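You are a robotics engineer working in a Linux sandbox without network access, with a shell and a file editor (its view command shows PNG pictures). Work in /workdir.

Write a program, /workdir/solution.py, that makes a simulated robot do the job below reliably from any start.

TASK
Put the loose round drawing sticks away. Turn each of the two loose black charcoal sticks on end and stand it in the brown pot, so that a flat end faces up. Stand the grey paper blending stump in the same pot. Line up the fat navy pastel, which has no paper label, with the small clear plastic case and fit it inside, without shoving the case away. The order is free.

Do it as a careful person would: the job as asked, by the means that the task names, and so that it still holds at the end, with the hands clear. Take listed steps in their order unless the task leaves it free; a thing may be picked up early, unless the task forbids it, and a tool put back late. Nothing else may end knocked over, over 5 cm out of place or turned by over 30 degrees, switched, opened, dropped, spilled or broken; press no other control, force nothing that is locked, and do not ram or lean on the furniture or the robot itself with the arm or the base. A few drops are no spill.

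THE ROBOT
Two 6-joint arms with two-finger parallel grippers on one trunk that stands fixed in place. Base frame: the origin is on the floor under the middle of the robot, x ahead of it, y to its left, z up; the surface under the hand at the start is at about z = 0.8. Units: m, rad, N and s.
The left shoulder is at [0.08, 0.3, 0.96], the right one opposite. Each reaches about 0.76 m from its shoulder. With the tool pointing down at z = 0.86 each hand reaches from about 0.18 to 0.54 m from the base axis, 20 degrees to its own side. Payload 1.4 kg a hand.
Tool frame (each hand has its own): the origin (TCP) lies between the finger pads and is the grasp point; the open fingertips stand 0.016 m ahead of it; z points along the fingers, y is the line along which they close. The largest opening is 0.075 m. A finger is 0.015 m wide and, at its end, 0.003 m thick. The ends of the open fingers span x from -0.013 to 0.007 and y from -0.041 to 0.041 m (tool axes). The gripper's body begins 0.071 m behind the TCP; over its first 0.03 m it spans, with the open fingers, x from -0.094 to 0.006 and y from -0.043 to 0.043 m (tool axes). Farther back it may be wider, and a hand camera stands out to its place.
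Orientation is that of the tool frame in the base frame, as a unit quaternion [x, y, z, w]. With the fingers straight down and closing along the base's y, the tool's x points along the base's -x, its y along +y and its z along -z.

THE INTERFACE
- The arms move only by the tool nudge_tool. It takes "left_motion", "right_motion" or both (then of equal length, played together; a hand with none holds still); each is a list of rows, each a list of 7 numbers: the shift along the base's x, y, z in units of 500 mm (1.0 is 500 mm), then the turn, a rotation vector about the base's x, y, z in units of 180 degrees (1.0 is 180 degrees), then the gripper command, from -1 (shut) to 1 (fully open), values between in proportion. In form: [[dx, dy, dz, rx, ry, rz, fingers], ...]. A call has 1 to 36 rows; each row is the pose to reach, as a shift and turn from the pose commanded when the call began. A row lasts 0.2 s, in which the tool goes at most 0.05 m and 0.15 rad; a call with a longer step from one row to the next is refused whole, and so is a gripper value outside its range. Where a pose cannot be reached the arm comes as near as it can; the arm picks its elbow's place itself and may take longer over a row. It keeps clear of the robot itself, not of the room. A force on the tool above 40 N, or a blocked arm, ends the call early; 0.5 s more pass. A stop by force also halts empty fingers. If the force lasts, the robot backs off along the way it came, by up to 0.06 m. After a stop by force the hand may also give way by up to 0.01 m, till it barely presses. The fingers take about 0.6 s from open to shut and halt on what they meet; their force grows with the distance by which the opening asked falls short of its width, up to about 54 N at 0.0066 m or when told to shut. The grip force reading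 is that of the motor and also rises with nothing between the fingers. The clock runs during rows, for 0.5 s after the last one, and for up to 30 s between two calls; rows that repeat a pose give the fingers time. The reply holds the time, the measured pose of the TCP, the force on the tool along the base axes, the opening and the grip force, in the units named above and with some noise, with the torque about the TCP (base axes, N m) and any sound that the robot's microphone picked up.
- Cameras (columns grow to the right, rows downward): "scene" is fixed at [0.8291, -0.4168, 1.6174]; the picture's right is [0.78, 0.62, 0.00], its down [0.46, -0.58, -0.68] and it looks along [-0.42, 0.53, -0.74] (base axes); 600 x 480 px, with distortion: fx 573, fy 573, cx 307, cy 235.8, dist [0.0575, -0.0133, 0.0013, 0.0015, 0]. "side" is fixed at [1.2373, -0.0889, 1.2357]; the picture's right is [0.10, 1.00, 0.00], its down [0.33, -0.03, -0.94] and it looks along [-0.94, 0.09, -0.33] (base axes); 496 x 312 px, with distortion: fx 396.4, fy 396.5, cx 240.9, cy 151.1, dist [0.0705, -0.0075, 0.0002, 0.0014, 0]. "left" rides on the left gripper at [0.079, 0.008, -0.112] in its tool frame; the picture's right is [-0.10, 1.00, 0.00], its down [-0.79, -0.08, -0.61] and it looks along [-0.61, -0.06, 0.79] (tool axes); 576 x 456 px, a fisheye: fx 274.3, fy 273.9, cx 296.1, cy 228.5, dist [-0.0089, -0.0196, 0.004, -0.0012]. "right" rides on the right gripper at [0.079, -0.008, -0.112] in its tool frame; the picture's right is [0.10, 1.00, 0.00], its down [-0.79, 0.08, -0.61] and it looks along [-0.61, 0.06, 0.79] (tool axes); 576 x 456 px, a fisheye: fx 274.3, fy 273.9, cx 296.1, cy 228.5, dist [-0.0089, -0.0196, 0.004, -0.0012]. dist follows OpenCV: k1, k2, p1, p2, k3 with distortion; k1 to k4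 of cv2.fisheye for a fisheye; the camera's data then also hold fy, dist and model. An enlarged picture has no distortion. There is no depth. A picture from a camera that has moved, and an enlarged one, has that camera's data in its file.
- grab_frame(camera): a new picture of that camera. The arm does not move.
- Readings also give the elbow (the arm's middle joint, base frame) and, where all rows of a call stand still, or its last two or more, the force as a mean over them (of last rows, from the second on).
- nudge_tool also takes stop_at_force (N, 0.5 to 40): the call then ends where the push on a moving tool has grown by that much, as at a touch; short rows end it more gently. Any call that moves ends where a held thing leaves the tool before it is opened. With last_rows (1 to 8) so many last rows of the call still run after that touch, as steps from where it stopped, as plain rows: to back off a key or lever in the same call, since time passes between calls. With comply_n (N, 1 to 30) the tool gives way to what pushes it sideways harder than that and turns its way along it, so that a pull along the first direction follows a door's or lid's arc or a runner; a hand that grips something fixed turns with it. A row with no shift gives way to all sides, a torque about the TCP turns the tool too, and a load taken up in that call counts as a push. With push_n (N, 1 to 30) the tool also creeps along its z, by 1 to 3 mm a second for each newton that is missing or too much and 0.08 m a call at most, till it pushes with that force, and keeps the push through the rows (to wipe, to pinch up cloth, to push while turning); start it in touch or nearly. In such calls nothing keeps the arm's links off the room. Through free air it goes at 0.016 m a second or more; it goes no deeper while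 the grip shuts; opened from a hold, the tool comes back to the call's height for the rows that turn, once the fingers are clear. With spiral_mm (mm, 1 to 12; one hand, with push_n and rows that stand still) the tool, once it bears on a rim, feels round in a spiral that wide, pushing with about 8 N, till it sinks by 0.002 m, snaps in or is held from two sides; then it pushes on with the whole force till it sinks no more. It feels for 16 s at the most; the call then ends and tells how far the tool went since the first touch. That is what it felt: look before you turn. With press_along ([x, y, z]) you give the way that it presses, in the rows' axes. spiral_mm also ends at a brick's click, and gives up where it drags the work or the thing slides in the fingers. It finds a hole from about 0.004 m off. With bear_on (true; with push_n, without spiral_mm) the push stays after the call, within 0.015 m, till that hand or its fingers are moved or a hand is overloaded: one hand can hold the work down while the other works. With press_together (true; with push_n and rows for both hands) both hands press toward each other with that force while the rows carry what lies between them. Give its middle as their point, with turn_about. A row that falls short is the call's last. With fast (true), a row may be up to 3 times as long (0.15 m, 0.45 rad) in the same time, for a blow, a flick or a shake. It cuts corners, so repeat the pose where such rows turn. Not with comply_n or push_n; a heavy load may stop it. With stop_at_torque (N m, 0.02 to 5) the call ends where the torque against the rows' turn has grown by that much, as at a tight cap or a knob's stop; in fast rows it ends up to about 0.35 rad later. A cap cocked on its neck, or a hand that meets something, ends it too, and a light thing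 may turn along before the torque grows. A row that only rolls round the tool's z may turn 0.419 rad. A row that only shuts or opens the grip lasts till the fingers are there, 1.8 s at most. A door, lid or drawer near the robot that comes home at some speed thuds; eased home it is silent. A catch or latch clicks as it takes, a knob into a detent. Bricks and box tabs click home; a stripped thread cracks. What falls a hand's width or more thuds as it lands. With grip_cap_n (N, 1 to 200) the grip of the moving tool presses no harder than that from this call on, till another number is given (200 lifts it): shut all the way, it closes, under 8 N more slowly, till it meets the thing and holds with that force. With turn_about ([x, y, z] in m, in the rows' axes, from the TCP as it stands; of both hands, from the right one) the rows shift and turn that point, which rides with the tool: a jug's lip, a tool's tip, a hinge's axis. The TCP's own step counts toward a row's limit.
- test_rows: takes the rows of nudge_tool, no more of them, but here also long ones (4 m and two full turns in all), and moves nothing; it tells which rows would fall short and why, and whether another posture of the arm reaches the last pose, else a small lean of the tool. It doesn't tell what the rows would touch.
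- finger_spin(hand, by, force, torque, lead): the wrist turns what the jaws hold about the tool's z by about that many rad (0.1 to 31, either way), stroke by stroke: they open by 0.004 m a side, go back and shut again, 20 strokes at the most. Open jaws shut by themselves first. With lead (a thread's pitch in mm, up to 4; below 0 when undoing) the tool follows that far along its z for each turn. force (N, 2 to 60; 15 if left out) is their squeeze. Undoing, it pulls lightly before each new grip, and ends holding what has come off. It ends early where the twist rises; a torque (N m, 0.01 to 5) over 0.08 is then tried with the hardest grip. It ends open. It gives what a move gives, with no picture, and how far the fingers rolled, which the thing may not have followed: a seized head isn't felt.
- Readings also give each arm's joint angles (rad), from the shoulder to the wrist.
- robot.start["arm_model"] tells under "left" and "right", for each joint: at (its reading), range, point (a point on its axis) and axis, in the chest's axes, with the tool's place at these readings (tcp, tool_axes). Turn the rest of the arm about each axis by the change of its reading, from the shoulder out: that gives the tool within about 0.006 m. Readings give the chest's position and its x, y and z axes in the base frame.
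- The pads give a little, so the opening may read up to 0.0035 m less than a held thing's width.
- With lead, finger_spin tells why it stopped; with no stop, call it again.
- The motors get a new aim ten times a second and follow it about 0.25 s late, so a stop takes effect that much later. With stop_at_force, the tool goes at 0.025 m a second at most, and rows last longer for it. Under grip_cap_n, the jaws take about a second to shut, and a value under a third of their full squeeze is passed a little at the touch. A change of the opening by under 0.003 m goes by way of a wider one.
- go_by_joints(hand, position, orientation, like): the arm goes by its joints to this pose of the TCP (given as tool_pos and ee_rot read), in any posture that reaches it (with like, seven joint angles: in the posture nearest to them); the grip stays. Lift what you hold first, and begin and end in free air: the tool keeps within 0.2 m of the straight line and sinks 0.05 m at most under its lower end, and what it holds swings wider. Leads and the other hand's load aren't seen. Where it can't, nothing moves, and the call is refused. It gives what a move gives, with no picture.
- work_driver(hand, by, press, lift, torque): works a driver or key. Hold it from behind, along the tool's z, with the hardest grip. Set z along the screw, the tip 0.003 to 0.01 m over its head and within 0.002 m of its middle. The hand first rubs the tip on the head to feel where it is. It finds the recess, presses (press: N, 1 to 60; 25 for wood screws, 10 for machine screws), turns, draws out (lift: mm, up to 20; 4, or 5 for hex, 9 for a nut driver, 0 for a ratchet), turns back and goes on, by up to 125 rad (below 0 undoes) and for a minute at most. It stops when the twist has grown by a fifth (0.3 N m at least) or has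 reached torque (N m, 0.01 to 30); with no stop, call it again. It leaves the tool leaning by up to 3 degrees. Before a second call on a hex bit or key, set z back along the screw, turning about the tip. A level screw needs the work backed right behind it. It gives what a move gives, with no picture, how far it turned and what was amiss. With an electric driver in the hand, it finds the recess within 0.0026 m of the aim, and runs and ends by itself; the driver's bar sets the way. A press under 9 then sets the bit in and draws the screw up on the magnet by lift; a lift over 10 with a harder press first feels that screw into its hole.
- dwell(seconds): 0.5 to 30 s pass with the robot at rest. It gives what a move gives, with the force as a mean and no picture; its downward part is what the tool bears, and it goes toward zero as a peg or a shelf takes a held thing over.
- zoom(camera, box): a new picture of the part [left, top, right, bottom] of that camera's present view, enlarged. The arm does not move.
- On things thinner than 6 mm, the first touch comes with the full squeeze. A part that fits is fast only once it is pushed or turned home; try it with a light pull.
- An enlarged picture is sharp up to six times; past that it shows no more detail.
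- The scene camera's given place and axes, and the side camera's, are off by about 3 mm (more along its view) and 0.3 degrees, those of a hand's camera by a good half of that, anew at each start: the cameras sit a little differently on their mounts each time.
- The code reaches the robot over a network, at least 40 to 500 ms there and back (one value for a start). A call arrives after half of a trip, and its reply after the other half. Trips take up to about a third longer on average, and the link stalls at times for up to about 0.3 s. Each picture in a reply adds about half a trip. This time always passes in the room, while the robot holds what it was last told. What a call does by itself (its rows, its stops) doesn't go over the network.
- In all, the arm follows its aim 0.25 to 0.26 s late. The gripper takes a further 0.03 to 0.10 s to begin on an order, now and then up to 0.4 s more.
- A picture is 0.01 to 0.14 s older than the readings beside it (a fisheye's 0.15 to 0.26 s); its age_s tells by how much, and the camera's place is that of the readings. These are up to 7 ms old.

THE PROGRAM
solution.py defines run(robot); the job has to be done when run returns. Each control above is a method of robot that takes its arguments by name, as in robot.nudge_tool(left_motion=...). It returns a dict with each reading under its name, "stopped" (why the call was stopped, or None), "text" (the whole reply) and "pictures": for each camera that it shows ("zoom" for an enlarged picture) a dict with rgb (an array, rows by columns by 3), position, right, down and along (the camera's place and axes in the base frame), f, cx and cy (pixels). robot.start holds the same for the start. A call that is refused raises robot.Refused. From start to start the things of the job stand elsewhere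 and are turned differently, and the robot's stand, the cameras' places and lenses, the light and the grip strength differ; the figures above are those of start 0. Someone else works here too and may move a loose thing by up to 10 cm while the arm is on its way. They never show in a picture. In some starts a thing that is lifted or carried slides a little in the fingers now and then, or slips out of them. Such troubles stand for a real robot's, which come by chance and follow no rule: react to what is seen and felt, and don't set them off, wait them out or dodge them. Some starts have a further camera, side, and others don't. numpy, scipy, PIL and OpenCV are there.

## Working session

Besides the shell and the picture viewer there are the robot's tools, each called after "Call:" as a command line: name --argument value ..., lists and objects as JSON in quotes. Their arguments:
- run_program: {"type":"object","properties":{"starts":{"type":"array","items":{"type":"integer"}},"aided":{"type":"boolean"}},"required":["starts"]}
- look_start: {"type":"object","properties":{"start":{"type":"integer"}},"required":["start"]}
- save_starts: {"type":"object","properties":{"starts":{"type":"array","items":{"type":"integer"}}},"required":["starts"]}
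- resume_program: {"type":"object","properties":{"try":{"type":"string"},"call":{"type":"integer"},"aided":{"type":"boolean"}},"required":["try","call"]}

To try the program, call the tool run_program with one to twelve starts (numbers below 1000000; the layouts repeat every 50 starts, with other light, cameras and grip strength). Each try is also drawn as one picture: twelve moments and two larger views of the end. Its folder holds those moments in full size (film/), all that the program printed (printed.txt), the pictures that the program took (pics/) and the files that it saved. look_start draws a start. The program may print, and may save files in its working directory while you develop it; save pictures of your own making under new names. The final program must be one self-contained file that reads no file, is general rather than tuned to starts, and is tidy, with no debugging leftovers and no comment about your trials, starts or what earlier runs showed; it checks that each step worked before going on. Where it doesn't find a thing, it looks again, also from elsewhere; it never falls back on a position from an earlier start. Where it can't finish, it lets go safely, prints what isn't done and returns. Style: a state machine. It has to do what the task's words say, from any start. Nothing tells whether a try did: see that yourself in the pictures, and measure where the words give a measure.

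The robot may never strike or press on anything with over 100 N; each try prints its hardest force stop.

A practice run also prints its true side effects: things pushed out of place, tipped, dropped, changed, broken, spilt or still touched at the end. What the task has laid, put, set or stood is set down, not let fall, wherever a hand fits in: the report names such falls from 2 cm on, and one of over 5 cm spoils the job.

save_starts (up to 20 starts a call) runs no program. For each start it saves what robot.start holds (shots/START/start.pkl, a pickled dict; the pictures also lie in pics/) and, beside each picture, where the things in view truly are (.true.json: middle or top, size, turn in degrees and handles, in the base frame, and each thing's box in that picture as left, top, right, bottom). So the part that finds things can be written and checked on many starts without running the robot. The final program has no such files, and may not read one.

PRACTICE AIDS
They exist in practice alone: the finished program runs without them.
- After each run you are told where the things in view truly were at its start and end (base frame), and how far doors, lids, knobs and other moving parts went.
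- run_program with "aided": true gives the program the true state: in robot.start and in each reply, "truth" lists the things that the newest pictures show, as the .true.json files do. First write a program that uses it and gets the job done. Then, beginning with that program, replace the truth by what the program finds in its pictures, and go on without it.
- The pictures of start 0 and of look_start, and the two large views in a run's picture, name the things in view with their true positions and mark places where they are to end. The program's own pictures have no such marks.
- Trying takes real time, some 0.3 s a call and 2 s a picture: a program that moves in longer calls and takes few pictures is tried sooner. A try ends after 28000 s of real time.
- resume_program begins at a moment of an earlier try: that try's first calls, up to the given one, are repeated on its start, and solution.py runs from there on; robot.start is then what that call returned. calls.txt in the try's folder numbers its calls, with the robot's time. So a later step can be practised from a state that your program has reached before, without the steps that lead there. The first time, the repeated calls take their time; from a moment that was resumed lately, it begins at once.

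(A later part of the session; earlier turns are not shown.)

```bash
cd /workdir; cat src/a_head.py src/b_vision.py
```

```text
"""Put the loose drawing sticks away.

Two charcoal sticks and the blending stump are stood in the pot, and the navy
pastel is laid in its clear case. A state machine surveys the table, picks one
thing, stows it and surveys again, so a thing that was moved or has slipped is
simply found and fetched once more.

Poses are 4 x 4 matrices in the base frame; many functions take stacks of them.
"""
from dataclasses import dataclass
from enum import Enum, auto
from itertools import product

import cv2
import numpy as np
from scipy.spatial.transform import Rotation

UP = np.array([0.0, 0.0, 1.0])
DEGREE = np.pi / 180
TABLE = 0.8
FLOOR = 0.004  # thickness of the bottom of both the pot and the case


# -------------------------------------------------------------------- geometry

def heading(yaw):
    return np.stack([np.cos(yaw), np.sin(yaw), np.zeros_like(yaw)], -1)


def shift(vector):
    vector = np.asarray(vector, float)
    pose = np.tile(np.eye(4), vector.shape[:-1] + (1, 1))
    pose[..., :3, 3] = vector
    return pose


def turn(vector, about=(0, 0, 0)):
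    """The motion that turns by a rotation vector about a point."""
    vector = np.array(vector, float)
    pose = shift(np.zeros_like(vector))
    pose[..., :3, :3] = Rotation.from_rotvec(vector.reshape(-1, 3)).as_matrix().reshape(
        vector.shape + (3,))
    return shift(about) @ pose @ shift(np.negative(about))


def turn_between(start, end):
    return Rotation.from_matrix(end[:3, :3] @ start[:3, :3].T).as_rotvec()


def origin(pose):
    return pose[..., :3, 3]


def carry(pose, points):
    """Points that are given in a pose's own frame, in the frame outside."""
    return np.asarray(points) @ np.swapaxes(pose[..., :3, :3], -1, -2) + pose[..., None, :3, 3]


def pinned(pose, point, place):
    """The pose, shifted so that a point of its own frame comes to a place."""
    return shift(place - carry(pose, [point])[..., 0, :]) @ pose


def tool_axes(yaw, lean=0.0, roll=0.0):
    """Fingers down and the tool's x toward yaw; rolled about that line, then leaned toward it."""
    x, y = np.eye(3)[:2]
    return (turn(np.multiply.outer(yaw, UP)) @ turn(np.multiply.outer(np.pi + roll, x))
            @ turn(np.multiply.outer(lean, y)))


def line_angle(angle):
    """The angle between two undirected lines, within a quarter turn."""
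    return (angle + np.pi / 2) % np.pi - np.pi / 2


# ------------------------------------------------------------------ the things

def rod(profile):
    """Surface points of a body round the x axis, from (x, radius) pairs."""
    around = np.linspace(0, 2 * np.pi, 24, endpoint=False)
    return np.array([[x, r * np.cos(a), r * np.sin(a)] for x, r in profile for a in around])


def vase(profile):
    """Surface points of a body round the z axis, from (z, radius) pairs."""
    return rod(profile)[:, ::-1]


def box(length, width, height, corner):
    """Surface points of a box with rounded upright edges."""
    return np.array([[sx * (length / 2 - corner + corner * np.cos(a)),
                      sy * (width / 2 - corner + corner * np.sin(a)), sz * height / 2]
                     for sx, sy, sz in product((-1, 1), repeat=3)
                     for a in np.linspace(0, np.pi / 2, 4)])


@dataclass(frozen=True, eq=False)
class Part:
    """A convex piece of a thing. Its cue weighs by how much it is lighter, bluer, and either
    lighter or darker than its surroundings; steps beyond its limits belong to other things."""
    points: np.ndarray
    cue: tuple
    limits: tuple
    probes: int

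    def step(self, inner, outer, dim):
        """How much a change of colour looks like this part's edge (-1 to 1); NaN if hidden."""
        change = inner - outer
        value = np.tanh(change @ np.float32(self.cue[:2]) + self.cue[2] * np.abs(change[..., 0]))
        value[(np.abs(change) > self.limits).any(-1)] = 0
        value[outer[..., 0] < dim] = 0.15
        return value


@dataclass(frozen=True, eq=False)
class Kind:
    """A sort of thing, with the ranges by which its colour differs from the table's."""
    name: str
    length: float
    width: float
    height: float
    parts: tuple
    lightness: tuple
    blueness: tuple
    least_score: float

    def suits(self, contrast):
        light, blue = np.moveaxis(contrast, -1, 0)
        return ((self.lightness[0] < light) & (light < self.lightness[1])
                & (self.blueness[0] < blue) & (blue < self.blueness[1]))


CHARCOAL = Kind("charcoal stick", 0.124, 0.010, 0.010,
                (Part(rod([(-0.0605, 0.0046), (0.0605, 0.0046)]), (-1.8, 0, 0), (9, 0.8), 64),),
                (-9, -0.6), (-0.5, 0.8), 0.55)
STUMP = Kind("blending stump", 0.145, 0.014, 0.014,
             (Part(rod([(-0.0725, 0.001), (-0.052, 0.007), (0.052, 0.007), (0.0725, 0.001)]),
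                   (0, 6, 4), (1.5, 0.45), 56),),
             (-1.1, 0.8), (-0.15, 0.45), 0.5)
STUMP_TIPS = tuple(Part(rod([(x, 0.005)]), (-2.5, 0, 0), (9, 0.6), 7) for x in (-0.0585, 0.0585))
PASTEL = Kind("navy pastel", 0.051, 0.023, 0.023,
              (Part(rod([(-0.0252, 0.009), (-0.024, 0.0107), (0.024, 0.0107), (0.0252, 0.009)]),
                    (0, 2.2, 0), (9, 9), 48),),
              (-2.6, 0), (0.4, 9), 0.5)
CASE = Kind("clear case", 0.112, 0.032, 0.027,
            (Part(box(0.1106, 0.031, 0.025, 0.003) + 0.001 * UP, (-1, 20, 0), (0.45, 0.3), 96),),
            (-0.4, 0.35), (-0.04, 0.3), 0.45)
POT = Kind("pot", 0.075, 0.075, 0.085,
           (Part(vase([(-0.0425, 0.028), (-0.0275, 0.0325), (0.0025, 0.0375), (0.0425, 0.037)]),
                 (0, -6, 1.5), (9, 9), 64),
            Part(vase([(0.0425, 0.033)]), (-2, 0, 0), (9, 9), 32)),
           (-3, 0.9), (-9, 0.3), 0.45)
STICKS = (CHARCOAL, STUMP)


@dataclass(eq=False)
class Thing:
    """A thing as seen. Its pose lies at its middle, with x along its length."""
    kind: Kind
    pose: np.ndarray
    score: float = 0.0

    @classmethod
    def on_table(cls, kind, place, yaw):
        return cls(kind, shift([*place[:2], TABLE + kind.height / 2]) @ turn(yaw * UP))

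    @property
    def middle(self):
        return origin(self.pose)

    @property
    def yaw(self):
        return np.arctan2(self.pose[1, 0], self.pose[0, 0])

    @property
    def surface(self):
        return carry(self.pose, np.concatenate([part.points for part in self.kind.parts]))

    def laid_flat(self):
        """The same thing at the height of the table."""
        return Thing(self.kind, Thing.on_table(self.kind, self.middle, self.yaw).pose, self.score)

    def distance_to(self, points):
        """Level distance from points to the thing's footprint, taken as a capsule."""
        offset = (np.asarray(points) - self.middle)[..., :2]
        axis = heading(self.yaw)[:2]
        half = (self.kind.length - self.kind.width) / 2
        along = np.clip(offset @ axis, -half, half)
        return np.linalg.norm(offset - along[..., None] * axis, axis=-1) - self.kind.width / 2

    def coincides(self, other):
        parallel = self.kind is POT or abs(line_angle(self.yaw - other.yaw)) < 0.25
        return parallel and self.distance_to(other.middle) < 0.003


# ---------------------------------------------------------------------- seeing

class View:
    """One picture, with its camera's geometry and its colours as lightness and blueness."""

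    def __init__(self, picture, eye=None):
        self.picture = picture
        self.eye = np.asarray(picture["position"] if eye is None else eye, float)
        self.axes = np.array([picture["right"], picture["down"], picture["along"]], float)
        logs = np.log(cv2.GaussianBlur(picture["rgb"].astype(np.float32), (0, 0), 0.7) + 8)
        self.colours = np.dstack([logs.mean(2), logs[..., 2] - logs[..., :2].mean(2)])
        self.dim = np.percentile(self.colours[..., 0], 90) - 1.3
        self.rides = picture.get("model") == "fisheye"  # only the hands carry fisheyes
        if self.rides:
            rows, columns = np.indices(logs.shape[:2])
            radius = np.hypot(columns - picture["cx"], rows - picture["cy"])
            self.colours[radius > 1.02 * picture["f"]] = np.nan

    def pixels(self, points):
        picture = self.picture
        x, y, z = np.moveaxis((np.asarray(points) - self.eye) @ self.axes.T, -1, 0)
        k = picture.get("dist")
        if self.rides:
            r = np.maximum(np.hypot(x, y), 1e-9)
            t = np.minimum(np.arctan2(r, z), 1.6)
            gain = t * (1 + k[0] * t**2 + k[1] * t**4 + k[2] * t**6 + k[3] * t**8) / r
            x, y = x * gain, y * gain
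        else:
            z = np.maximum(z, 1e-3)
            x, y = np.clip(x / z, -1.5, 1.5), np.clip(y / z, -1.5, 1.5)
            if k is not None:
                r2 = x * x + y * y
                gain = 1 + k[0] * r2 + k[1] * r2**2 + k[4] * r2**3
                x, y = (x * gain + 2 * k[2] * x * y + k[3] * (r2 + 2 * x * x),
                        y * gain + k[2] * (r2 + 2 * y * y) + 2 * k[3] * x * y)
        return np.stack([picture["cx"] + picture["f"] * x,
                         picture["cy"] + picture.get("fy", picture["f"]) * y], -1)

    def sample(self, points):
        """Colours at a two-dimensional array of points; NaN where they aren't shown."""
        return cv2.remap(self.colours, self.pixels(points).astype(np.float32), None,
                         cv2.INTER_LINEAR, borderValue=(np.nan,) * 4)

    def hide(self, points, margin=5):
        """Blank out the convex body with these corner points."""
        hull = cv2.convexHull(np.int32(np.round(self.pixels(points))))
        mask = cv2.fillConvexPoly(np.zeros(self.colours.shape[:2], np.uint8), hull, 1)
        self.colours[cv2.dilate(mask, np.ones((2 * margin + 1,) * 2, np.uint8)) > 0] = np.nan

    def grain(self, point):
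        """The size of a pixel at that point."""
        return np.linalg.norm(point - self.eye) / self.picture["f"]

    def sight_axes(self, point):
        """Two directions across the line of sight to a point, and that line."""
        ray = (point - self.eye) / np.linalg.norm(point - self.eye)
        across = self.axes[0] - ray * (self.axes[0] @ ray)
        across /= np.linalg.norm(across)
        return np.array([across, np.cross(ray, across), ray])


def outlines(view, kind, pose, plane=None):
    """The edges that a thing shows, as (part, points, outward normals), cast onto a plane
    through its middle. Corners get more than their share of points, so that ends count."""
    plane = view.sight_axes(origin(pose)) if plane is None else plane
    depth = (origin(pose) - view.eye) @ plane[2]

    def cast(points):
        rays = (carry(pose, points) - view.eye) @ plane.T
        return rays[:, :2] * depth / rays[:, 2:]

    found = []
    for part in kind.parts:
        flat = cast(part.points)
        hull = flat[cv2.convexHull(np.float32(flat * 1000), returnPoints=False)[:, 0]]
        edges = np.roll(hull, -1, 0) - hull
        lengths = np.linalg.norm(edges, axis=1) + 1e-9
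        normals = np.column_stack([edges[:, 1], -edges[:, 0]]) / lengths[:, None]
        shares = lengths * np.abs((hull - hull.mean(0)) @ normals.T).max(0)**0.55 + 1e-12
        ends = np.cumsum(shares)
        marks = (np.arange(part.probes) + 0.5) / part.probes * ends[-1]
        edge = np.searchsorted(ends, marks)
        spots = hull[edge] + edges[edge] * (1 - (ends[edge] - marks) / shares[edge])[:, None]
        found.append((part, spots, normals[edge]))
    for part in STUMP_TIPS if kind is STUMP else ():
        facing = part.points[:, 1:] @ ((view.eye - origin(pose)) @ pose[:3, 1:3])
        seam = part.points[np.argsort(-facing)[:part.probes]]
        inward = cast(0.98 * seam) - cast(seam)
        found.append((part, cast(seam), inward / np.linalg.norm(inward, axis=1, keepdims=True)))
    return [(part, view.eye + depth * plane[2] + spots @ plane[:2], normals @ plane[:2])
            for part, spots, normals in found]


def evidence(view, silhouettes, width):
    """For each part and each point of its silhouette, how clearly the colour steps there."""
    offsets = width * np.array([-1, -2, 1, 2])[:, None, None]
    steps = []
    for part, spots, normals in silhouettes:
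        colours = view.sample(spots + offsets * normals)
        steps.append(part.step(colours[:2], colours[2:], view.dim).mean(0))
    return steps


def agreement(view, kind, pose, width):
    steps = evidence(view, outlines(view, kind, pose), width)
    return np.nan_to_num(np.concatenate(steps), nan=0.3).mean()


def interior(kind, spots, normals):
    """Points that lie well inside a silhouette."""
    middle = spots.mean(0)
    inside = spots - normals * kind.width * np.array([0.2, 0.35])[:, None, None]
    return middle + (inside - middle) * (0.75 if kind is STUMP else 1)


def sureness(view, kind, pose):
    """How well the picture bears a thing out: by its edge all round, and by its colour."""
    silhouettes = outlines(view, kind, pose)
    _, spots, normals = silhouettes[0]
    inside = view.sample(interior(kind, spots, normals))
    around = view.sample(spots + normals * np.array([0.004, 0.008])[:, None, None])
    inside, around = inside[np.isfinite(inside[..., 0])], around[around[..., 0] > view.dim]
    if min(len(inside), len(around)) < 0.5 * len(spots):
        return 0.0
    width = max(0.001, kind.width / 30, 0.7 * view.grain(origin(pose)))
    steps = [np.nan_to_num(step, nan=0.3) for step in evidence(view, silhouettes, width)]
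    facing = normals @ np.cross(pose[:3, 0], view.sight_axes(origin(pose))[2])
    stretches = [steps[0][facing >= 0], steps[0][facing < 0], *steps[1:]]
    if kind is STUMP and view.rides:  # from a hand, one tip is often in the shade or cut off
        stretches[2:] = [np.concatenate(steps[1:])]
    edge = min(np.concatenate(steps).mean(), min(s.mean() for s in stretches) + 0.2)
    return float(edge * kind.suits(inside - np.median(around, 0)).mean())


def lies_free(view, thing):
    """Is there the same ground on all sides of a stick, unlike at the edge of a tray?"""
    if thing.kind not in STICKS:
        return True
    _, spots, normals = outlines(view, thing.kind, thing.pose)[0]
    ring = view.sample(spots + normals * np.array([0.008, 0.014])[:, None, None])
    ring = ring[np.isfinite(ring[..., 0])]
    if len(ring) < len(spots) / 2:
        return False
    ground = np.median(ring[ring[:, 0] >= np.median(ring[:, 0])], 0)
    return (np.abs(ring - ground) < (0.8, 0.2)).all(-1).mean() > 0.62


def climb(score, start, stride):
    """Pattern search for the highest score, with strides that halve twice."""
    best, top = start, score(start)
    for size in (stride, stride / 2, stride / 4):
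        for _ in range(12):
            before = top
            for step in np.concatenate([np.eye(len(start)), -np.eye(len(start))]) * size:
                value = score(best + step)
                if value > top:
                    best, top = best + step, value
            if top == before:
                break
    return best


def fit(view, guess, shifts, turns=(), pivot=None):
    """Slide a thing's silhouette onto the picture, shifting it along the given
    directions and turning it about the given axes."""
    kind = guess.kind
    pivot = guess.middle if pivot is None else pivot
    shifts = np.reshape(shifts, (-1, 3))
    turns = np.reshape(turns, (-1, 3)) * 2 / kind.length

    def posed(amounts):
        return (shift(amounts[:len(shifts)] @ shifts)
                @ turn(amounts[len(shifts):] @ turns, pivot) @ guess.pose)

    fine = max(0.0007, kind.width / 60, 0.8 * view.grain(guess.middle))
    amounts = np.zeros(len(shifts) + len(turns))
    for width, stride in ((max(fine, 0.0015), 0.003), (fine, 0.001)):
        amounts = climb(lambda a: agreement(view, kind, posed(a), width) - 20 * a @ a,
                        amounts, stride)
    return Thing(kind, posed(amounts), sureness(view, kind, posed(amounts)))


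def fit_lying(view, guess, ranged=False):
    """Fit a thing on the table. If ranged, its apparent size also tells how far off it is."""
    shifts = [guess.pose[:3, 0], guess.pose[:3, 1]]
    if ranged:
        shifts.append(2 * view.sight_axes(guess.middle)[2])
    return fit(view, guess, shifts, [] if guess.kind is POT else [UP])


def level_grid(centre, reach, cell, level):
    xs, ys = (np.arange(-r, r, cell) + c for c, r in zip(centre, reach))
    x, y = np.meshgrid(xs, ys, indexing="ij")
    return np.dstack([x, y, np.full_like(x, level)])


def contrast_map(colours, radius):
    """By how much each cell of a grid differs from the prevailing colour round it."""
    usual = np.ma.median(np.ma.masked_invalid(colours.reshape(-1, 2)), 0).filled(0)
    levels = np.uint8(np.clip(np.nan_to_num(colours - usual) * 60 + 128, 0, 255))
    medians = [cv2.medianBlur(layer, 2 * radius + 1) for layer in cv2.split(levels)]
    return colours - usual - (np.dstack(medians) - 128.0) / 60


def rough_places(view, kind, centre, reach, count):
    """The best matches of a kind's silhouette over all places and headings in a window."""
    cell, pad, directions = 0.002, 60, 16
    grid = level_grid(centre, np.add(reach, pad * cell), cell, TABLE + kind.height / 2)
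    colours = view.sample(grid)
    slack = np.ones((5, 5) if kind.height > 0.025 else (3, 3), np.uint8)
    edges = {}
    for k in range(directions):
        dx, dy, _ = 1.4 * heading(2 * np.pi * k / directions)
        inner, outer = (cv2.warpAffine(colours, np.float32([[1, 0, s * dy], [0, 1, s * dx]]),
                                       colours.shape[1::-1]) for s in (1, -1))
        for part in kind.parts + (STUMP_TIPS if kind is STUMP else ()):
            step = np.nan_to_num(part.step(inner, outer, view.dim), nan=0.15)
            edges[part, k] = (step + cv2.dilate(step, slack)) / 2
    unlike = np.float32(~kind.suits(contrast_map(colours, 30)) & np.isfinite(colours[..., 0]))
    places = grid[pad:-pad, pad:-pad]
    rows, columns = places.shape[:2]

    def shifted(layer, spot):
        i, j = (pad + min(max(round((s - c) / cell), -pad), pad)
                for s, c in zip(spot[:2].tolist(), centre))
        return layer[i:i + rows, j:j + columns]

    best, best_yaw = np.full((rows, columns), -np.inf), np.zeros((rows, columns))
    for yaw in [0.0] if kind is POT else np.arange(0, np.pi, 0.008 / kind.length):
        total = np.zeros((rows, columns), np.float32)
        silhouettes = outlines(view, kind, Thing.on_table(kind, centre, yaw).pose, np.eye(3))
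        for part, spots, normals in silhouettes:
            facing = np.round(np.arctan2(normals[:, 1], normals[:, 0]) / (2 * np.pi) * directions)
            for spot, k in zip(spots, facing.astype(int) % directions):
                total += shifted(edges[part, k], spot)
        for spot in interior(kind, *silhouettes[0][1:])[1]:
            total -= shifted(unlike, spot)
        best_yaw[total > best] = yaw
        best = np.maximum(best, total)
    guesses = []
    while len(guesses) < count and best.max() > -np.inf:
        i, j = np.unravel_index(np.argmax(best), best.shape)
        guesses.append(Thing.on_table(kind, places[i, j], best_yaw[i, j]))
        near = np.linalg.norm(places - places[i, j], axis=-1) < max(reach) / 6
        best[near & (guesses[-1].distance_to(places) < 0.004)] = -np.inf
    return guesses


def surest(things, least_score):
    """The things that score high enough, the surest first and each only once."""
    kept = []
    for thing in sorted(things, key=lambda t: -t.score):
        if thing.score >= least_score and not any(t.coincides(thing) for t in kept):
            kept.append(thing)
    return kept


def find(view, kind, centre, reach, count=8, leniency=0.0):
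    """Things of one kind whose middles lie within reach of centre, the surest first."""
    fits = [fit_lying(view, guess) for guess in rough_places(view, kind, centre[:2], reach, count)]
    return surest(fits, kind.least_score - leniency)


def table_edge(view):
    """The x of the table's near edge, where most of a line along y turns darker."""
    grid = level_grid((0.3, 0), (0.17, 0.4), 0.002, TABLE)
    light = view.sample(grid)[..., 0]
    change = light[4:] - light[:-4]
    shares = (change > 0.12).sum(1) / np.maximum(np.isfinite(change).sum(1), 50)
    return grid[np.flatnonzero(shares > 0.5).max(initial=0), 0, 0]
```

```bash
cd /workdir; cat src/c_arm.py src/d_plan.py
```

```text
# -------------------------------------------------------------------- the arms

SHOULDERS = {"left": np.array([0.06, 0.3, 0.96]), "right": np.array([0.06, -0.3, 0.96])}
SHOULDER_LINK, UPPER_ARM, FOREARM, WRIST_LINK = 0.02, 0.264, 0.2522, 0.074
ELBOW_BEND = 0.2404  # the elbow's reading when the arm is straight
WRIST_TO_TOOL = np.array([0.044, 0.0, 0.1663])
LONGEST_SPAN = UPPER_ARM + FOREARM - 0.002  # any straighter, the elbow may snap through
JOINT_LOW = np.array([-2.5, -1.536, 0.36, -1.536, -1.536, -2.059])
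JOINT_HIGH = np.array([2.5, 2.059, 3.054, 1.536, 1.536, 2.059])
FULL_GAP = 0.075
GENTLE_GRIP, FIRM_GRIP = 20, 40  # charcoal and pastel are brittle, paper is tough and slippery
NO_CAP = 200
MOST_ROWS = 36
FINGER_OUTLINE = [(0.006, 0.016), (-0.0055, 0.016), (-0.018, 0.0), (-0.028, -0.01),
                  (-0.037, -0.02), (-0.052, -0.03), (-0.066, -0.04), (-0.092, -0.052),
                  (0.006, -0.052), (0.006, -0.02), (0.006, 0.0)]
GRIPPER_BODY = list(product((-0.094, -0.044, 0.006), (-0.043, 0.043), (-0.071, -0.1)))
CAMERA_BODY = list(product((0.062, 0.096), (-0.025, 0.025), (-0.129, -0.095)))
HAND_BODY = np.array(GRIPPER_BODY + CAMERA_BODY)


def finger_points(gap):
    """Corner points of the two fingers in the tool frame, those of the tip first."""
    return np.array([[[x, side * (gap / 2 + thickness), z] for x, z in FINGER_OUTLINE
                      for thickness in (0, 0.003 + 0.06 * (0.016 - z))] for side in (-1, 1)])


def hand_points(gap):
    return np.concatenate([*finger_points(gap), HAND_BODY])


def tip_height(pose, gap):
    """How far the lowest corner of the fingertips is above the table."""
    return carry(pose, finger_points(gap)[:, :4].reshape(-1, 3))[..., 2].min(-1) - TABLE


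def tool_pose(side, joints):
    """The tool's pose for six joint angles."""
    out = heading(joints[0])

    def along(angle):
        return np.sin(angle) * out + np.cos(angle) * UP

    pitch = joints[1:4].sum()
    wrist = (SHOULDERS[side] + SHOULDER_LINK * out + UPPER_ARM * along(joints[1])
             + FOREARM * along(joints[1] + joints[2] - ELBOW_BEND) + WRIST_LINK * along(pitch))
    z = np.cos(joints[4]) * along(pitch) + np.sin(joints[4]) * np.cross(UP, out)
    unrolled = along(pitch + np.pi / 2)
    x = np.cos(joints[5]) * unrolled + np.sin(joints[5]) * np.cross(z, unrolled)
    pose = shift(wrist)
    pose[:3, :3] = np.column_stack([x, np.cross(z, x), z])
    return pose @ shift(WRIST_TO_TOOL)


def solve_joints(side, pose):
    """Joint angles for tool poses or as near as can be, and how much reach is left there."""
    x, z = pose[..., :3, 0], pose[..., :3, 2]
    wrist = origin(pose @ shift(-WRIST_TO_TOOL)) - SHOULDERS[side]
    azimuth = np.arctan2(wrist[..., 1], wrist[..., 0])
    out = heading(azimuth)
    pitch = np.arctan2((z * out).sum(-1), z[..., 2]) % (2 * np.pi)
    ahead = (wrist * out).sum(-1) - SHOULDER_LINK - WRIST_LINK * np.sin(pitch)
    above = wrist[..., 2] - WRIST_LINK * np.cos(pitch)
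    span = np.hypot(ahead, above)
    elbow = np.arccos((np.clip(span, 0.05, LONGEST_SPAN)**2 - UPPER_ARM**2 - FOREARM**2)
                      / (2 * UPPER_ARM * FOREARM))
    shoulder = (np.arctan2(ahead, above)
                - np.arctan2(FOREARM * np.sin(elbow), UPPER_ARM + FOREARM * np.cos(elbow)))
    unrolled = np.cos(pitch)[..., None] * out - np.sin(pitch)[..., None] * UP
    joints = np.stack([
        azimuth, shoulder, elbow + ELBOW_BEND, pitch - shoulder - elbow - ELBOW_BEND,
        np.arcsin(np.clip((z * np.cross(UP, out)).sum(-1), -1, 1)),
        np.arctan2((x * np.cross(z, unrolled)).sum(-1), (x * unrolled).sum(-1))], -1)
    slack = np.minimum(joints - JOINT_LOW, JOINT_HIGH - joints).min(-1)
    return joints, np.minimum(UPPER_ARM + FOREARM - span, 0.12 * slack)


def spare_reach(side, *poses):
    return np.min([solve_joints(side, pose)[1] for pose in poses], 0)


def trunk_room(pose):
    """How much nearer to the trunk the robot would let the hand come."""
    return np.minimum(carry(pose, GRIPPER_BODY)[..., 0].min(-1) - 0.178,
                      carry(pose, CAMERA_BODY)[..., 0].min(-1) - 0.125)


def raised(pose, height):
    return shift(np.multiply.outer(height, UP)) @ pose


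def between(start, end, part):
    return (shift((origin(end) - origin(start)) * part)
            @ turn(turn_between(start, end) * part, origin(start)) @ start)


def straight(start, end, pace=0.02):
    """Rows from one pose to another along a line, at most pace apart."""
    way, spin = origin(end) - origin(start), turn_between(start, end)
    count = int(max(np.linalg.norm(way) / pace, np.linalg.norm(spin) / min(0.12, 6 * pace))) + 1
    return [between(start, end, (row + 1) / count) for row in range(count)]


def eased(joints):
    """Rows along a path of joint angles, slower at its ends and where the arm is stretched."""
    steps = np.abs(np.diff(joints[:, :3], axis=0)).max(1)
    done, elbow = np.cumsum(steps) - steps / 2, joints[1:, 2]
    paces = np.minimum(np.sqrt(0.025 * elbow * np.minimum(done, steps.sum() - done) + 1e-9),
                       0.01 + 0.1 * elbow)
    return np.concatenate([np.linspace(start, end, int(count) + 2)[1:]
                           for start, end, count in zip(joints, joints[1:], steps / paces)])


def camera_pose(picture):
    pose = shift(picture["position"])
    pose[:3, :3] = Rotation.from_matrix(
        np.column_stack([picture["right"], picture["down"], picture["along"]])).as_matrix()
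    return pose


class Arm:
    """One arm. Its joints are soft and sticky, so every move is measured from where the
    tool has really got to, and exact poses are always approached from above."""

    def __init__(self, robot, side):
        self.robot, self.side = robot, side
        self.opening, self.squeeze = FULL_GAP, GENTLE_GRIP
        self.misread = 0.0  # how much too high the readings are, as last felt on the table
        self.parked = False
        self.read(robot.start)
        self.aim = self.joints  # what the motors are told, which the soft joints trail
        self.mount = np.linalg.inv(camera_pose(robot.start["pictures"][side])) @ self.reading

    def read(self, reply):
        self.reading = shift(reply[f"{self.side}_tool_pos"]) @ turn(
            Rotation.from_quat(reply[f"{self.side}_ee_rot"]).as_rotvec())
        self.gap = reply[f"{self.side}_finger_gap"]
        self.posture = reply[f"{self.side}_joint angles"]

    @property
    def joints(self):
        return solve_joints(self.side, self.reading)[0]

    @property
    def pose(self):
        return raised(self.reading, -self.misread)

    @property
    def laden(self):
        return self.opening == 0 and self.gap > 0.004

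    def holds(self, kind):
        width = kind.length if kind is PASTEL else kind.width
        return self.laden and -0.0045 < self.gap - width < 0.004

    def send(self, aims):
        """One call that takes the motors through joint angles; False if it was cut short."""
        self.parked = False
        start, *poses = (tool_pose(self.side, joints) for joints in (self.aim, *aims))
        rows = [np.round([*(origin(pose) - origin(start)) / 0.5, *turn_between(start, pose) / np.pi,
                          2 * self.opening / FULL_GAP - 1], 6).tolist() for pose in poses]
        try:
            reply = self.robot.nudge_tool(**{f"{self.side}_motion": rows}, grip_cap_n=self.squeeze)
        except self.robot.Refused:
            return False
        self.read(reply)
        self.aim = self.joints if reply["stopped"] else aims[-1]
        return not reply["stopped"]

    def play(self, path, rest=1):
        """Go through these poses; False if the move was cut short."""
        aims = solve_joints(self.side, raised(path, self.misread))[0] + self.aim - self.joints
        aims = eased(np.vstack([self.aim, np.clip(aims, JOINT_LOW, JOINT_HIGH)]))
        aims = np.vstack([aims] + [aims[-1]] * rest)
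        return all(map(self.send, np.split(aims, range(MOST_ROWS, len(aims), MOST_ROWS))))

    def anchor(self, pose):
        """Go to a pose as such, not by a shift, so that the motors' aim is known exactly."""
        try:
            reply = self.robot.go_by_joints(
                hand=self.side, position=origin(pose).tolist(), like=list(self.posture),
                orientation=Rotation.from_matrix(pose[:3, :3]).as_quat().tolist())
        except self.robot.Refused:
            return False
        self.read(reply)
        self.aim = self.joints if reply["stopped"] else solve_joints(self.side, pose)[0]
        return not reply["stopped"]

    def go(self, *poses, pace=0.02):
        stops = [self.pose, *poses]
        return self.play([row for start, end in zip(stops, poses)
                          for row in straight(start, end, pace)])

    def rise(self, height, pace=0.015):
        return self.go(raised(self.pose, height), pace=pace)

    def set_fingers(self, opening, squeeze=GENTLE_GRIP):
        self.opening, self.squeeze = min(opening, FULL_GAP), squeeze
        self.send([self.aim])

    def miss(self, pose, point=(0, 0, 0)):
        """From where a point of the tool frame is to where it would be at that pose."""
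        return carry(pose, [point])[0] - carry(self.pose, [point])[0]

    def settle(self, pose, tolerance, point=(0, 0, 0)):
        """Come down onto a pose, and do so again while a point of the tool frame misses it."""
        for _ in range(3):
            if not self.go(raised(pose, 0.016), pose, pace=0.008):
                return False
            if np.linalg.norm(self.miss(pose, point) * [1, 1, 0.6]) < tolerance:
                break
        return True

    def lower(self, pose, point):
        """Ease a point of the tool frame down to a pose, till it is there or rests on something,
        and take the pressure off again. Returns how far short it has stayed."""
        left, strain = -self.miss(pose, point)[2], 0.0
        for _ in range(16):
            if left < 0.002 or strain > (0.007 if left < 0.008 else 0.032):
                break
            step = np.clip(left / 2, 0.006, 0.025 if strain < 0.008 else 0.008)
            goal = between(self.pose, pose, min(step / left, 1))
            moved = self.go(raised(goal, min(left - step, 0)), pace=0.008)
            progress = left + self.miss(pose, point)[2]
            left -= progress
            strain = np.clip(step - progress, 0, step) + (strain if progress < 0.003 else 0)
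            if not moved:
                return left
        self.rise(0.7 * strain)
        return left

    def wiggle(self, stroke, sink):
        """Go to and fro, and less far sideways, while sinking: what sticks then comes free."""
        parts = np.linspace(0, 1, 25)[1:, None]
        self.play(shift(np.sin(6 * np.pi * parts) * stroke
                        + np.sin(4 * np.pi * parts) * np.cross(UP, stroke) * 0.45
                        - parts * sink * UP) @ self.pose)

    def swing(self, pose, world=None, load=None):
        """Go far by turning the joints evenly, arching over what is in the way."""
        start = solve_joints(self.side, self.pose)[0]
        end = solve_joints(self.side, raised(pose, 0.016))[0]
        points = hand_points(max(self.gap, self.opening))
        if load is not None:
            points = np.concatenate([points, load.surface[::6]])
        parts = np.linspace(0, 1, int(np.abs(end - start).max() / 0.09) + 8)
        for arch in np.arange(0, 0.4, 0.04):
            path = np.array([tool_pose(self.side, start + (end - start) * part
                                       - np.eye(6)[1] * arch * np.sin(np.pi * part))
                             for part in parts])
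            if world is None or world.lets_pass(carry(path, points)):
                break
        stops = [self.pose, *path[1:]]
        rows = [row for a, b in zip(stops, stops[1:]) for row in straight(a, b, 0.04)]
        return self.play(rows + straight(path[-1], pose, 0.008))

    def park(self, world):
        """Go beside the table's work area, out of the scene camera's way."""
        if self.parked:
            return
        sign = np.sign(SHOULDERS[self.side][1])
        if tip_height(self.pose, self.gap) < 0.04:
            self.rise(0.06)
        self.misread, self.opening, self.squeeze = 0.0, FULL_GAP / 2, GENTLE_GRIP
        pose = shift([0.22, sign * 0.47, 0.95]) @ tool_axes(np.pi + sign * 0.8)
        self.parked = any(self.swing(pose, world) and self.anchor(pose) for _ in range(3))

    def touch_table(self, pose):
        """Lower the fingertips onto the table at that pose, and so learn where the table is."""
        pose = raised(pose, -tip_height(pose, self.gap))
        aim = raised(pose, -0.004)
        self.go(raised(pose, 0.032), aim, pace=0.008)
        pressed = origin(self.pose)[2] - origin(aim)[2]
        for _ in range(5):
            before = origin(self.pose)[2]
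            self.rise(-0.006)
            pressed += 0.006 - (before - origin(self.pose)[2])
            if pressed > 0.007 and before - origin(self.pose)[2] < 0.0025:
                break
        else:
            return False
        height = tip_height(self.pose, self.gap)
        if pressed > 0.012:
            self.rise(pressed - 0.009)
        self.misread += height
        return abs(self.misread) < 0.022

    def look(self):
        """A picture of the hand's camera once it is at rest, with the fingers blanked out."""
        for _ in range(5):
            picture = self.robot.grab_frame(camera=self.side)["pictures"][self.side]
            before, self.reading = self.reading, camera_pose(picture) @ self.mount
            if np.linalg.norm(origin(self.reading) - origin(before)) < 0.0012:
                break
        view = View(picture, picture["position"] - UP * self.misread)
        for finger in finger_points(self.gap):
            view.hide(carry(self.pose, finger))
        return view


# -------------------------------------------------------------------- planning

HOVER = 0.045
CASE_DEPTH = CASE.height - FLOOR
GRIP_OFFSET = {CHARCOAL: 0.047, STUMP: 0.042, PASTEL: 0.0}  # from the middle, away from the foot
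STICK_PINCH = (0.0, 0.0, 0.011)
PASTEL_PINCH = (-0.003, 0.0, 0.014)  # shallow, so that the fingertips fit into the case too
ROLLS = np.arange(-18, 19, 3) * DEGREE


class World:
    """What stands on the table: the known things, the tall dark lid, and other clutter."""
    CELL = 0.004
    LID_TOP, CLUTTER_TOP = TABLE + 0.05, TABLE + 0.025

    def __init__(self, view, edge, things, setbacks):
        self.edge, self.things = edge, things
        self.setbacks = setbacks  # (side, pose) of grasps that came to nothing
        grid = level_grid((0.5, 0), (0.45, 0.6), self.CELL, TABLE + 0.005)
        self.corner = grid[0, 0, :2]
        on_table = grid[..., 0] > edge + 0.02
        dark = np.all([view.sample(grid + UP * z)[..., 0] < view.dim for z in (0, 0.04)], 0)
        dark = cv2.morphologyEx(np.uint8(dark & on_table), cv2.MORPH_CLOSE, np.ones((3, 3)))
        self.to_lid = self.distances(cv2.morphologyEx(dark, cv2.MORPH_OPEN, np.ones((9, 9))))
        view = View(view.picture)
        for thing in things:
            view.hide(thing.surface, margin=7)
        marks = (np.abs(contrast_map(view.sample(grid + UP * 0.008), 20)) > (0.35, 0.16)).any(-1)
        self.to_clutter = self.distances(marks & on_table)

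    def distances(self, mask):
        return cv2.distanceTransform(np.uint8(mask == 0), cv2.DIST_L2, 5) * self.CELL

    def room_over(self, distances, top, points):
        cells = np.clip(np.round((points[..., :2] - self.corner) / self.CELL).astype(int),
                        0, np.subtract(distances.shape, 1))
        return np.maximum(distances[cells[..., 0], cells[..., 1]], points[..., 2] - top)

    def room(self, points, without=None):
        """How far sets of points keep from the lid and from the known things."""
        rooms = [np.maximum(thing.distance_to(points), points[..., 2] - TABLE - thing.kind.height)
                 for thing in self.things if thing is not without]
        return np.min([self.room_over(self.to_lid, self.LID_TOP, points), *rooms], (0, -1))

    def elbow_room(self, points):
        return self.room_over(self.to_clutter, self.CLUTTER_TOP, points).min(-1)

    def lets_pass(self, points):
        """Does a path keep as clear of everything as its ends allow?"""
        room = np.minimum(self.room(points), points[..., 2].min(-1) - self.CLUTTER_TOP)
        steps = np.arange(len(room))
        wanted = np.minimum(room[0] + 0.004 * steps, room[-1] + 0.004 * steps[::-1])
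        return (room >= np.minimum(wanted, 0.035) - 0.005).all()

    def one(self, kind):
        return next((thing for thing in self.things if thing.kind is kind), None)

    def swap(self, old, new=None):
        self.things = [thing for thing in self.things if thing is not old] + [new] * bool(new)


@dataclass
class Grasp:
    """A way to hold a thing: which of its ends is the foot, and how the tool leans."""
    side: str
    flip: float
    lean: float
    roll: float
    offset: float
    cost: float

    def pose(self, thing):
        return grasp_pose(thing.kind, thing.middle, thing.yaw + self.flip, self.lean, self.roll,
                          self.offset)

    def reachable_pose(self, thing):
        """The planned pose, leaned a little if the thing lies farther off than was thought."""
        less, aside = np.meshgrid(np.arange(0, 13, 1.5), np.arange(-9, 10, 1.5))
        poses = grasp_pose(thing.kind, thing.middle, np.full_like(less, thing.yaw + self.flip),
                           self.lean - less * DEGREE, self.roll + aside * DEGREE, self.offset)
        lack = np.maximum(0, 0.004 - spare_reach(self.side, poses, raised(poses, 0.03)))
        return poses.reshape(-1, 4, 4)[np.argmin(np.hypot(less, 1.5 * aside) + 3000 * lack)]


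@dataclass
class Plan:
    """A thing to fetch. With a stopover, it is first laid down where it can be gripped better."""
    thing: Thing
    grasp: Grasp
    cost: float
    stopover: Thing = None


def approach_gap(kind):
    return {PASTEL: FULL_GAP, CASE: PASTEL.length + 0.012}.get(kind, kind.width + 0.024)


def grasp_pose(kind, middle, yaw, lean, roll, offset):
    """The pastel is held by its ends, on the table as in the case. A stick is held from both
    sides, with the fingertips on the table and its foot toward the tool's x."""
    if kind not in STICKS:
        return pinned(tool_axes(yaw + np.pi / 2, lean, roll), PASTEL_PINCH, middle)
    pose = pinned(tool_axes(yaw, lean, roll), STICK_PINCH, middle - offset * heading(yaw))
    return raised(pose, -tip_height(pose, kind.width))


def shortfall(value, enough):
    return np.maximum(0, 1 - value / enough)**2


def awkwardness(world, side, poses, gap, without):
    """The cost of coming down to these poses: by reach, by neighbours, by the table's edge,
    and by how like they are to grasps that have failed."""
    spare = np.minimum(spare_reach(side, poses, raised(poses, HOVER + 0.01)), trunk_room(poses))
    points = carry(poses, hand_points(gap))
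    room = world.room(points, without)
    inward = carry(poses, finger_points(gap)[:, 1])[..., 0].min(-1) - world.edge
    cost = (4 * shortfall(spare, 0.02) + 10 * shortfall(room, 0.014)
            + 3 * shortfall(world.elbow_room(points), 0.01)
            + np.minimum(3 * shortfall(inward, 0.012), 9))
    for failed in (pose for hand, pose in world.setbacks if hand == side):
        unlikeness = (np.linalg.norm(origin(poses) - origin(failed), axis=-1) / 0.06
                      + np.linalg.norm(poses[..., :3, :3] - failed[:3, :3], axis=(-2, -1)))
        cost = cost + 4 * np.maximum(0, 1 - unlikeness)
    return np.where((spare > 0.003) & (room > -0.003), cost, np.inf)


def grasps(world, side, thing, leans, best_lean, offset=0.0):
    """The best grasp of a thing for each of its ends and each lean, the cheapest first."""
    flip, lean, roll = np.meshgrid((0, np.pi), np.multiply(leans, DEGREE), ROLLS, indexing="ij")
    poses = grasp_pose(thing.kind, thing.middle, thing.yaw + flip, lean, roll, offset)
    cost = (awkwardness(world, side, poses, approach_gap(thing.kind), thing)
            + (roll / DEGREE / (10 if thing.kind in STICKS else 5))**2
            + ((lean / DEGREE - best_lean) / (20 if thing.kind is PASTEL else 10))**2)
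    best = [(*index, np.argmin(cost[index])) for index in np.ndindex(cost.shape[:2])]
    return sorted((Grasp(side, flip[i], lean[i], roll[i], offset, cost[i])
                   for i in best if np.isfinite(cost[i])), key=lambda grasp: grasp.cost)


def case_grasp(world, side):
    """How a hand would hold the pastel once it lies in the case; None if out of reach."""
    return next(iter(grasps(world, side, world.one(CASE), range(-36, 1, 4), -12)), None)


def foot_of(held):
    return carry(held.pose, [[held.kind.length / 2, 0, 0]])[0]


def pot_poses(world, side, held, pot, slot, margin=0.005):
    """Tool poses from which to see the pot, to enter it and to stand a held stick in it.

    The first two sticks get to lean to either side, out of the way of the fingers. The tool
    points nearly level, and the less it is pitched down, the farther it reaches."""
    way = pot.middle - SHOULDERS[side]
    azimuth = np.arctan2(way[1], way[0])
    out, aside = heading(azimuth), heading(azimuth + np.pi / 2) * {0: 1, 1: -1}.get(slot, 0)
    upright = np.arctan2(held.pose[2, 0], held.pose[0, 0])
    rim, bottom = pot.middle + UP * POT.height / 2, pot.middle + UP * (FLOOR - POT.height / 2)

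    def first_within_reach(options, margin=margin):
        pitch, place = map(np.array, zip(*options))
        poses = pinned(turn(np.cross(UP, aside) * 7 * DEGREE)
                       @ tool_axes(np.full_like(pitch, azimuth + np.pi), pitch - np.pi / 2),
                       foot_of(held), place)
        points = carry(poses, HAND_BODY)
        fine = ((spare_reach(side, poses) > margin) & (world.room(points) > 0.012)
                & (points[..., 2].min(-1) > world.CLUTTER_TOP))
        return (poses[np.argmax(fine)], np.argmax(fine)) if fine.any() else (None, None)

    tilts = np.arange(-3, 13, 1.5) * DEGREE
    stances = [(max(upright - tilt, 8 * DEGREE), (0.005 - back) * aside - back * out)
               for tilt, back in [*zip(tilts, 0.03 * tilts), (tilts[-1], 0.012)]]
    seated, strain = first_within_reach([(pitch, bottom + foot) for pitch, foot in stances])
    if seated is None:
        return None
    pitch, foot = stances[strain]
    entry, _ = first_within_reach([
        (max(pitch - less, 0), rim + foot + 0.018 * UP - 0.02 * less * out)
        for less in np.arange(0, 22, 3) * DEGREE])
    lookout, _ = first_within_reach([
        (pitch, rim + 0.022 * UP - back * out + beside * np.cross(UP, out))
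        for pitch, back in product(np.arange(38, 10, -3) * DEGREE, (0.13, 0.15))
        for beside in np.multiply((-0.07, 0.07), 1 if slot == 0 else -1)], max(margin, 0.012))
    if entry is None or lookout is None:
        return None
    return lookout, entry, seated, 0.3 * strain + 0.6 * max(strain - 5, 0)**2


def as_gripped(pose, thing, grasp):
    """A thing in the tool frame, with its x toward its foot, once the fingers have centred it."""
    local = np.linalg.inv(pose) @ thing.pose @ turn(grasp.flip * UP)
    if thing.kind is PASTEL:
        return Thing(PASTEL, shift(origin(local) * [1, 0, 1]) @ turn(np.pi / 2 * UP))
    pitch = np.arctan2(local[2, 0], local[0, 0])
    return Thing(thing.kind, shift(origin(local) * [1, 0, 1]) @ turn([0, -pitch, 0]))


def direct_plans(world, thing, slot):
    """Ways to take a thing straight to where it belongs."""
    for side in SHOULDERS:
        if thing.kind is PASTEL:
            seat = case_grasp(world, side)
            for grasp in grasps(world, side, thing, range(-30, 16, 5), 0)[:1] if seat else ():
                yield Plan(thing, grasp, grasp.cost + seat.cost)
            continue
        for grasp in grasps(world, side, thing, (14, 18, 22), 22, GRIP_OFFSET[thing.kind])[:3]:
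            held = as_gripped(grasp.pose(thing), thing, grasp)
            poses = pot_poses(world, side, held, world.one(POT), slot)
            if poses:
                yield Plan(thing, grasp, grasp.cost + poses[-1])


def stopovers(world, thing):
    """Free places for a thing, from which one hand or the other can grip it well."""
    kind = thing.kind
    x, y, yaw = np.meshgrid(np.arange(world.edge + 0.04, 0.56, 0.025), np.arange(-0.3, 0.4, 0.03),
                            np.arange(0, 2 * np.pi, 15 * DEGREE))
    middle = np.stack([x, y, np.full_like(x, TABLE + kind.height / 2)], -1).reshape(-1, 3)
    yaw = yaw.reshape(-1)
    spine = np.linspace(-0.5, 0.5, 9)[:, None] * kind.length
    body = middle[:, None] + heading(yaw)[:, None] * spine
    cost = (10 * shortfall(world.room(body, thing), 0.045)
            + 6 * shortfall(world.elbow_room(body), 0.03)
            + 10 * shortfall(body[..., 0].min(-1) - world.edge, 0.06)
            + 6 * np.linalg.norm(middle - thing.middle, axis=1))
    poses = grasp_pose(kind, middle, yaw, np.full_like(yaw, 0 if kind is PASTEL else 22 * DEGREE),
                       np.zeros_like(yaw), GRIP_OFFSET[kind])
    for side in SHOULDERS:
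        total = cost + awkwardness(world, side, poses, approach_gap(kind), thing) + 2 * shortfall(
            spare_reach(side, poses), 0.05)
        for i in np.argsort(total)[:60:6]:
            if np.isfinite(total[i]):
                yield total[i], Thing.on_table(kind, middle[i], yaw[i])


def stopover_plans(world, thing, slot):
    """Ways to lay a thing down elsewhere first, for a better grip or for the other hand."""
    leans = range(-30, 21, 5)
    picks = {side: grasps(world, side, thing, leans, 10) for side in SHOULDERS}
    for cost, stopover in sorted(stopovers(world, thing), key=lambda option: option[0]):
        world.swap(thing, stopover)
        onward = min((plan.cost for plan in direct_plans(world, stopover, slot)), default=np.inf)
        lays = {side: grasps(world, side, stopover, leans, 10) for side in SHOULDERS}
        world.swap(stopover, thing)
        for side in SHOULDERS:
            for pick, lay in product(picks[side], lays[side]):
                if pick.lean == lay.lean and np.isfinite(onward):
                    place = Thing.on_table(thing.kind, stopover.middle, stopover.yaw + lay.flip)
                    yield Plan(thing, pick, 4 + cost + onward + (pick.cost + lay.cost) / 2, place)


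def best_plan(world, thing, slot):
    plans = list(direct_plans(world, thing, slot))
    if not any(plan.cost < 9 for plan in plans):
        plans += stopover_plans(world, thing, slot)
    return min(plans, key=lambda plan: plan.cost, default=None)
```

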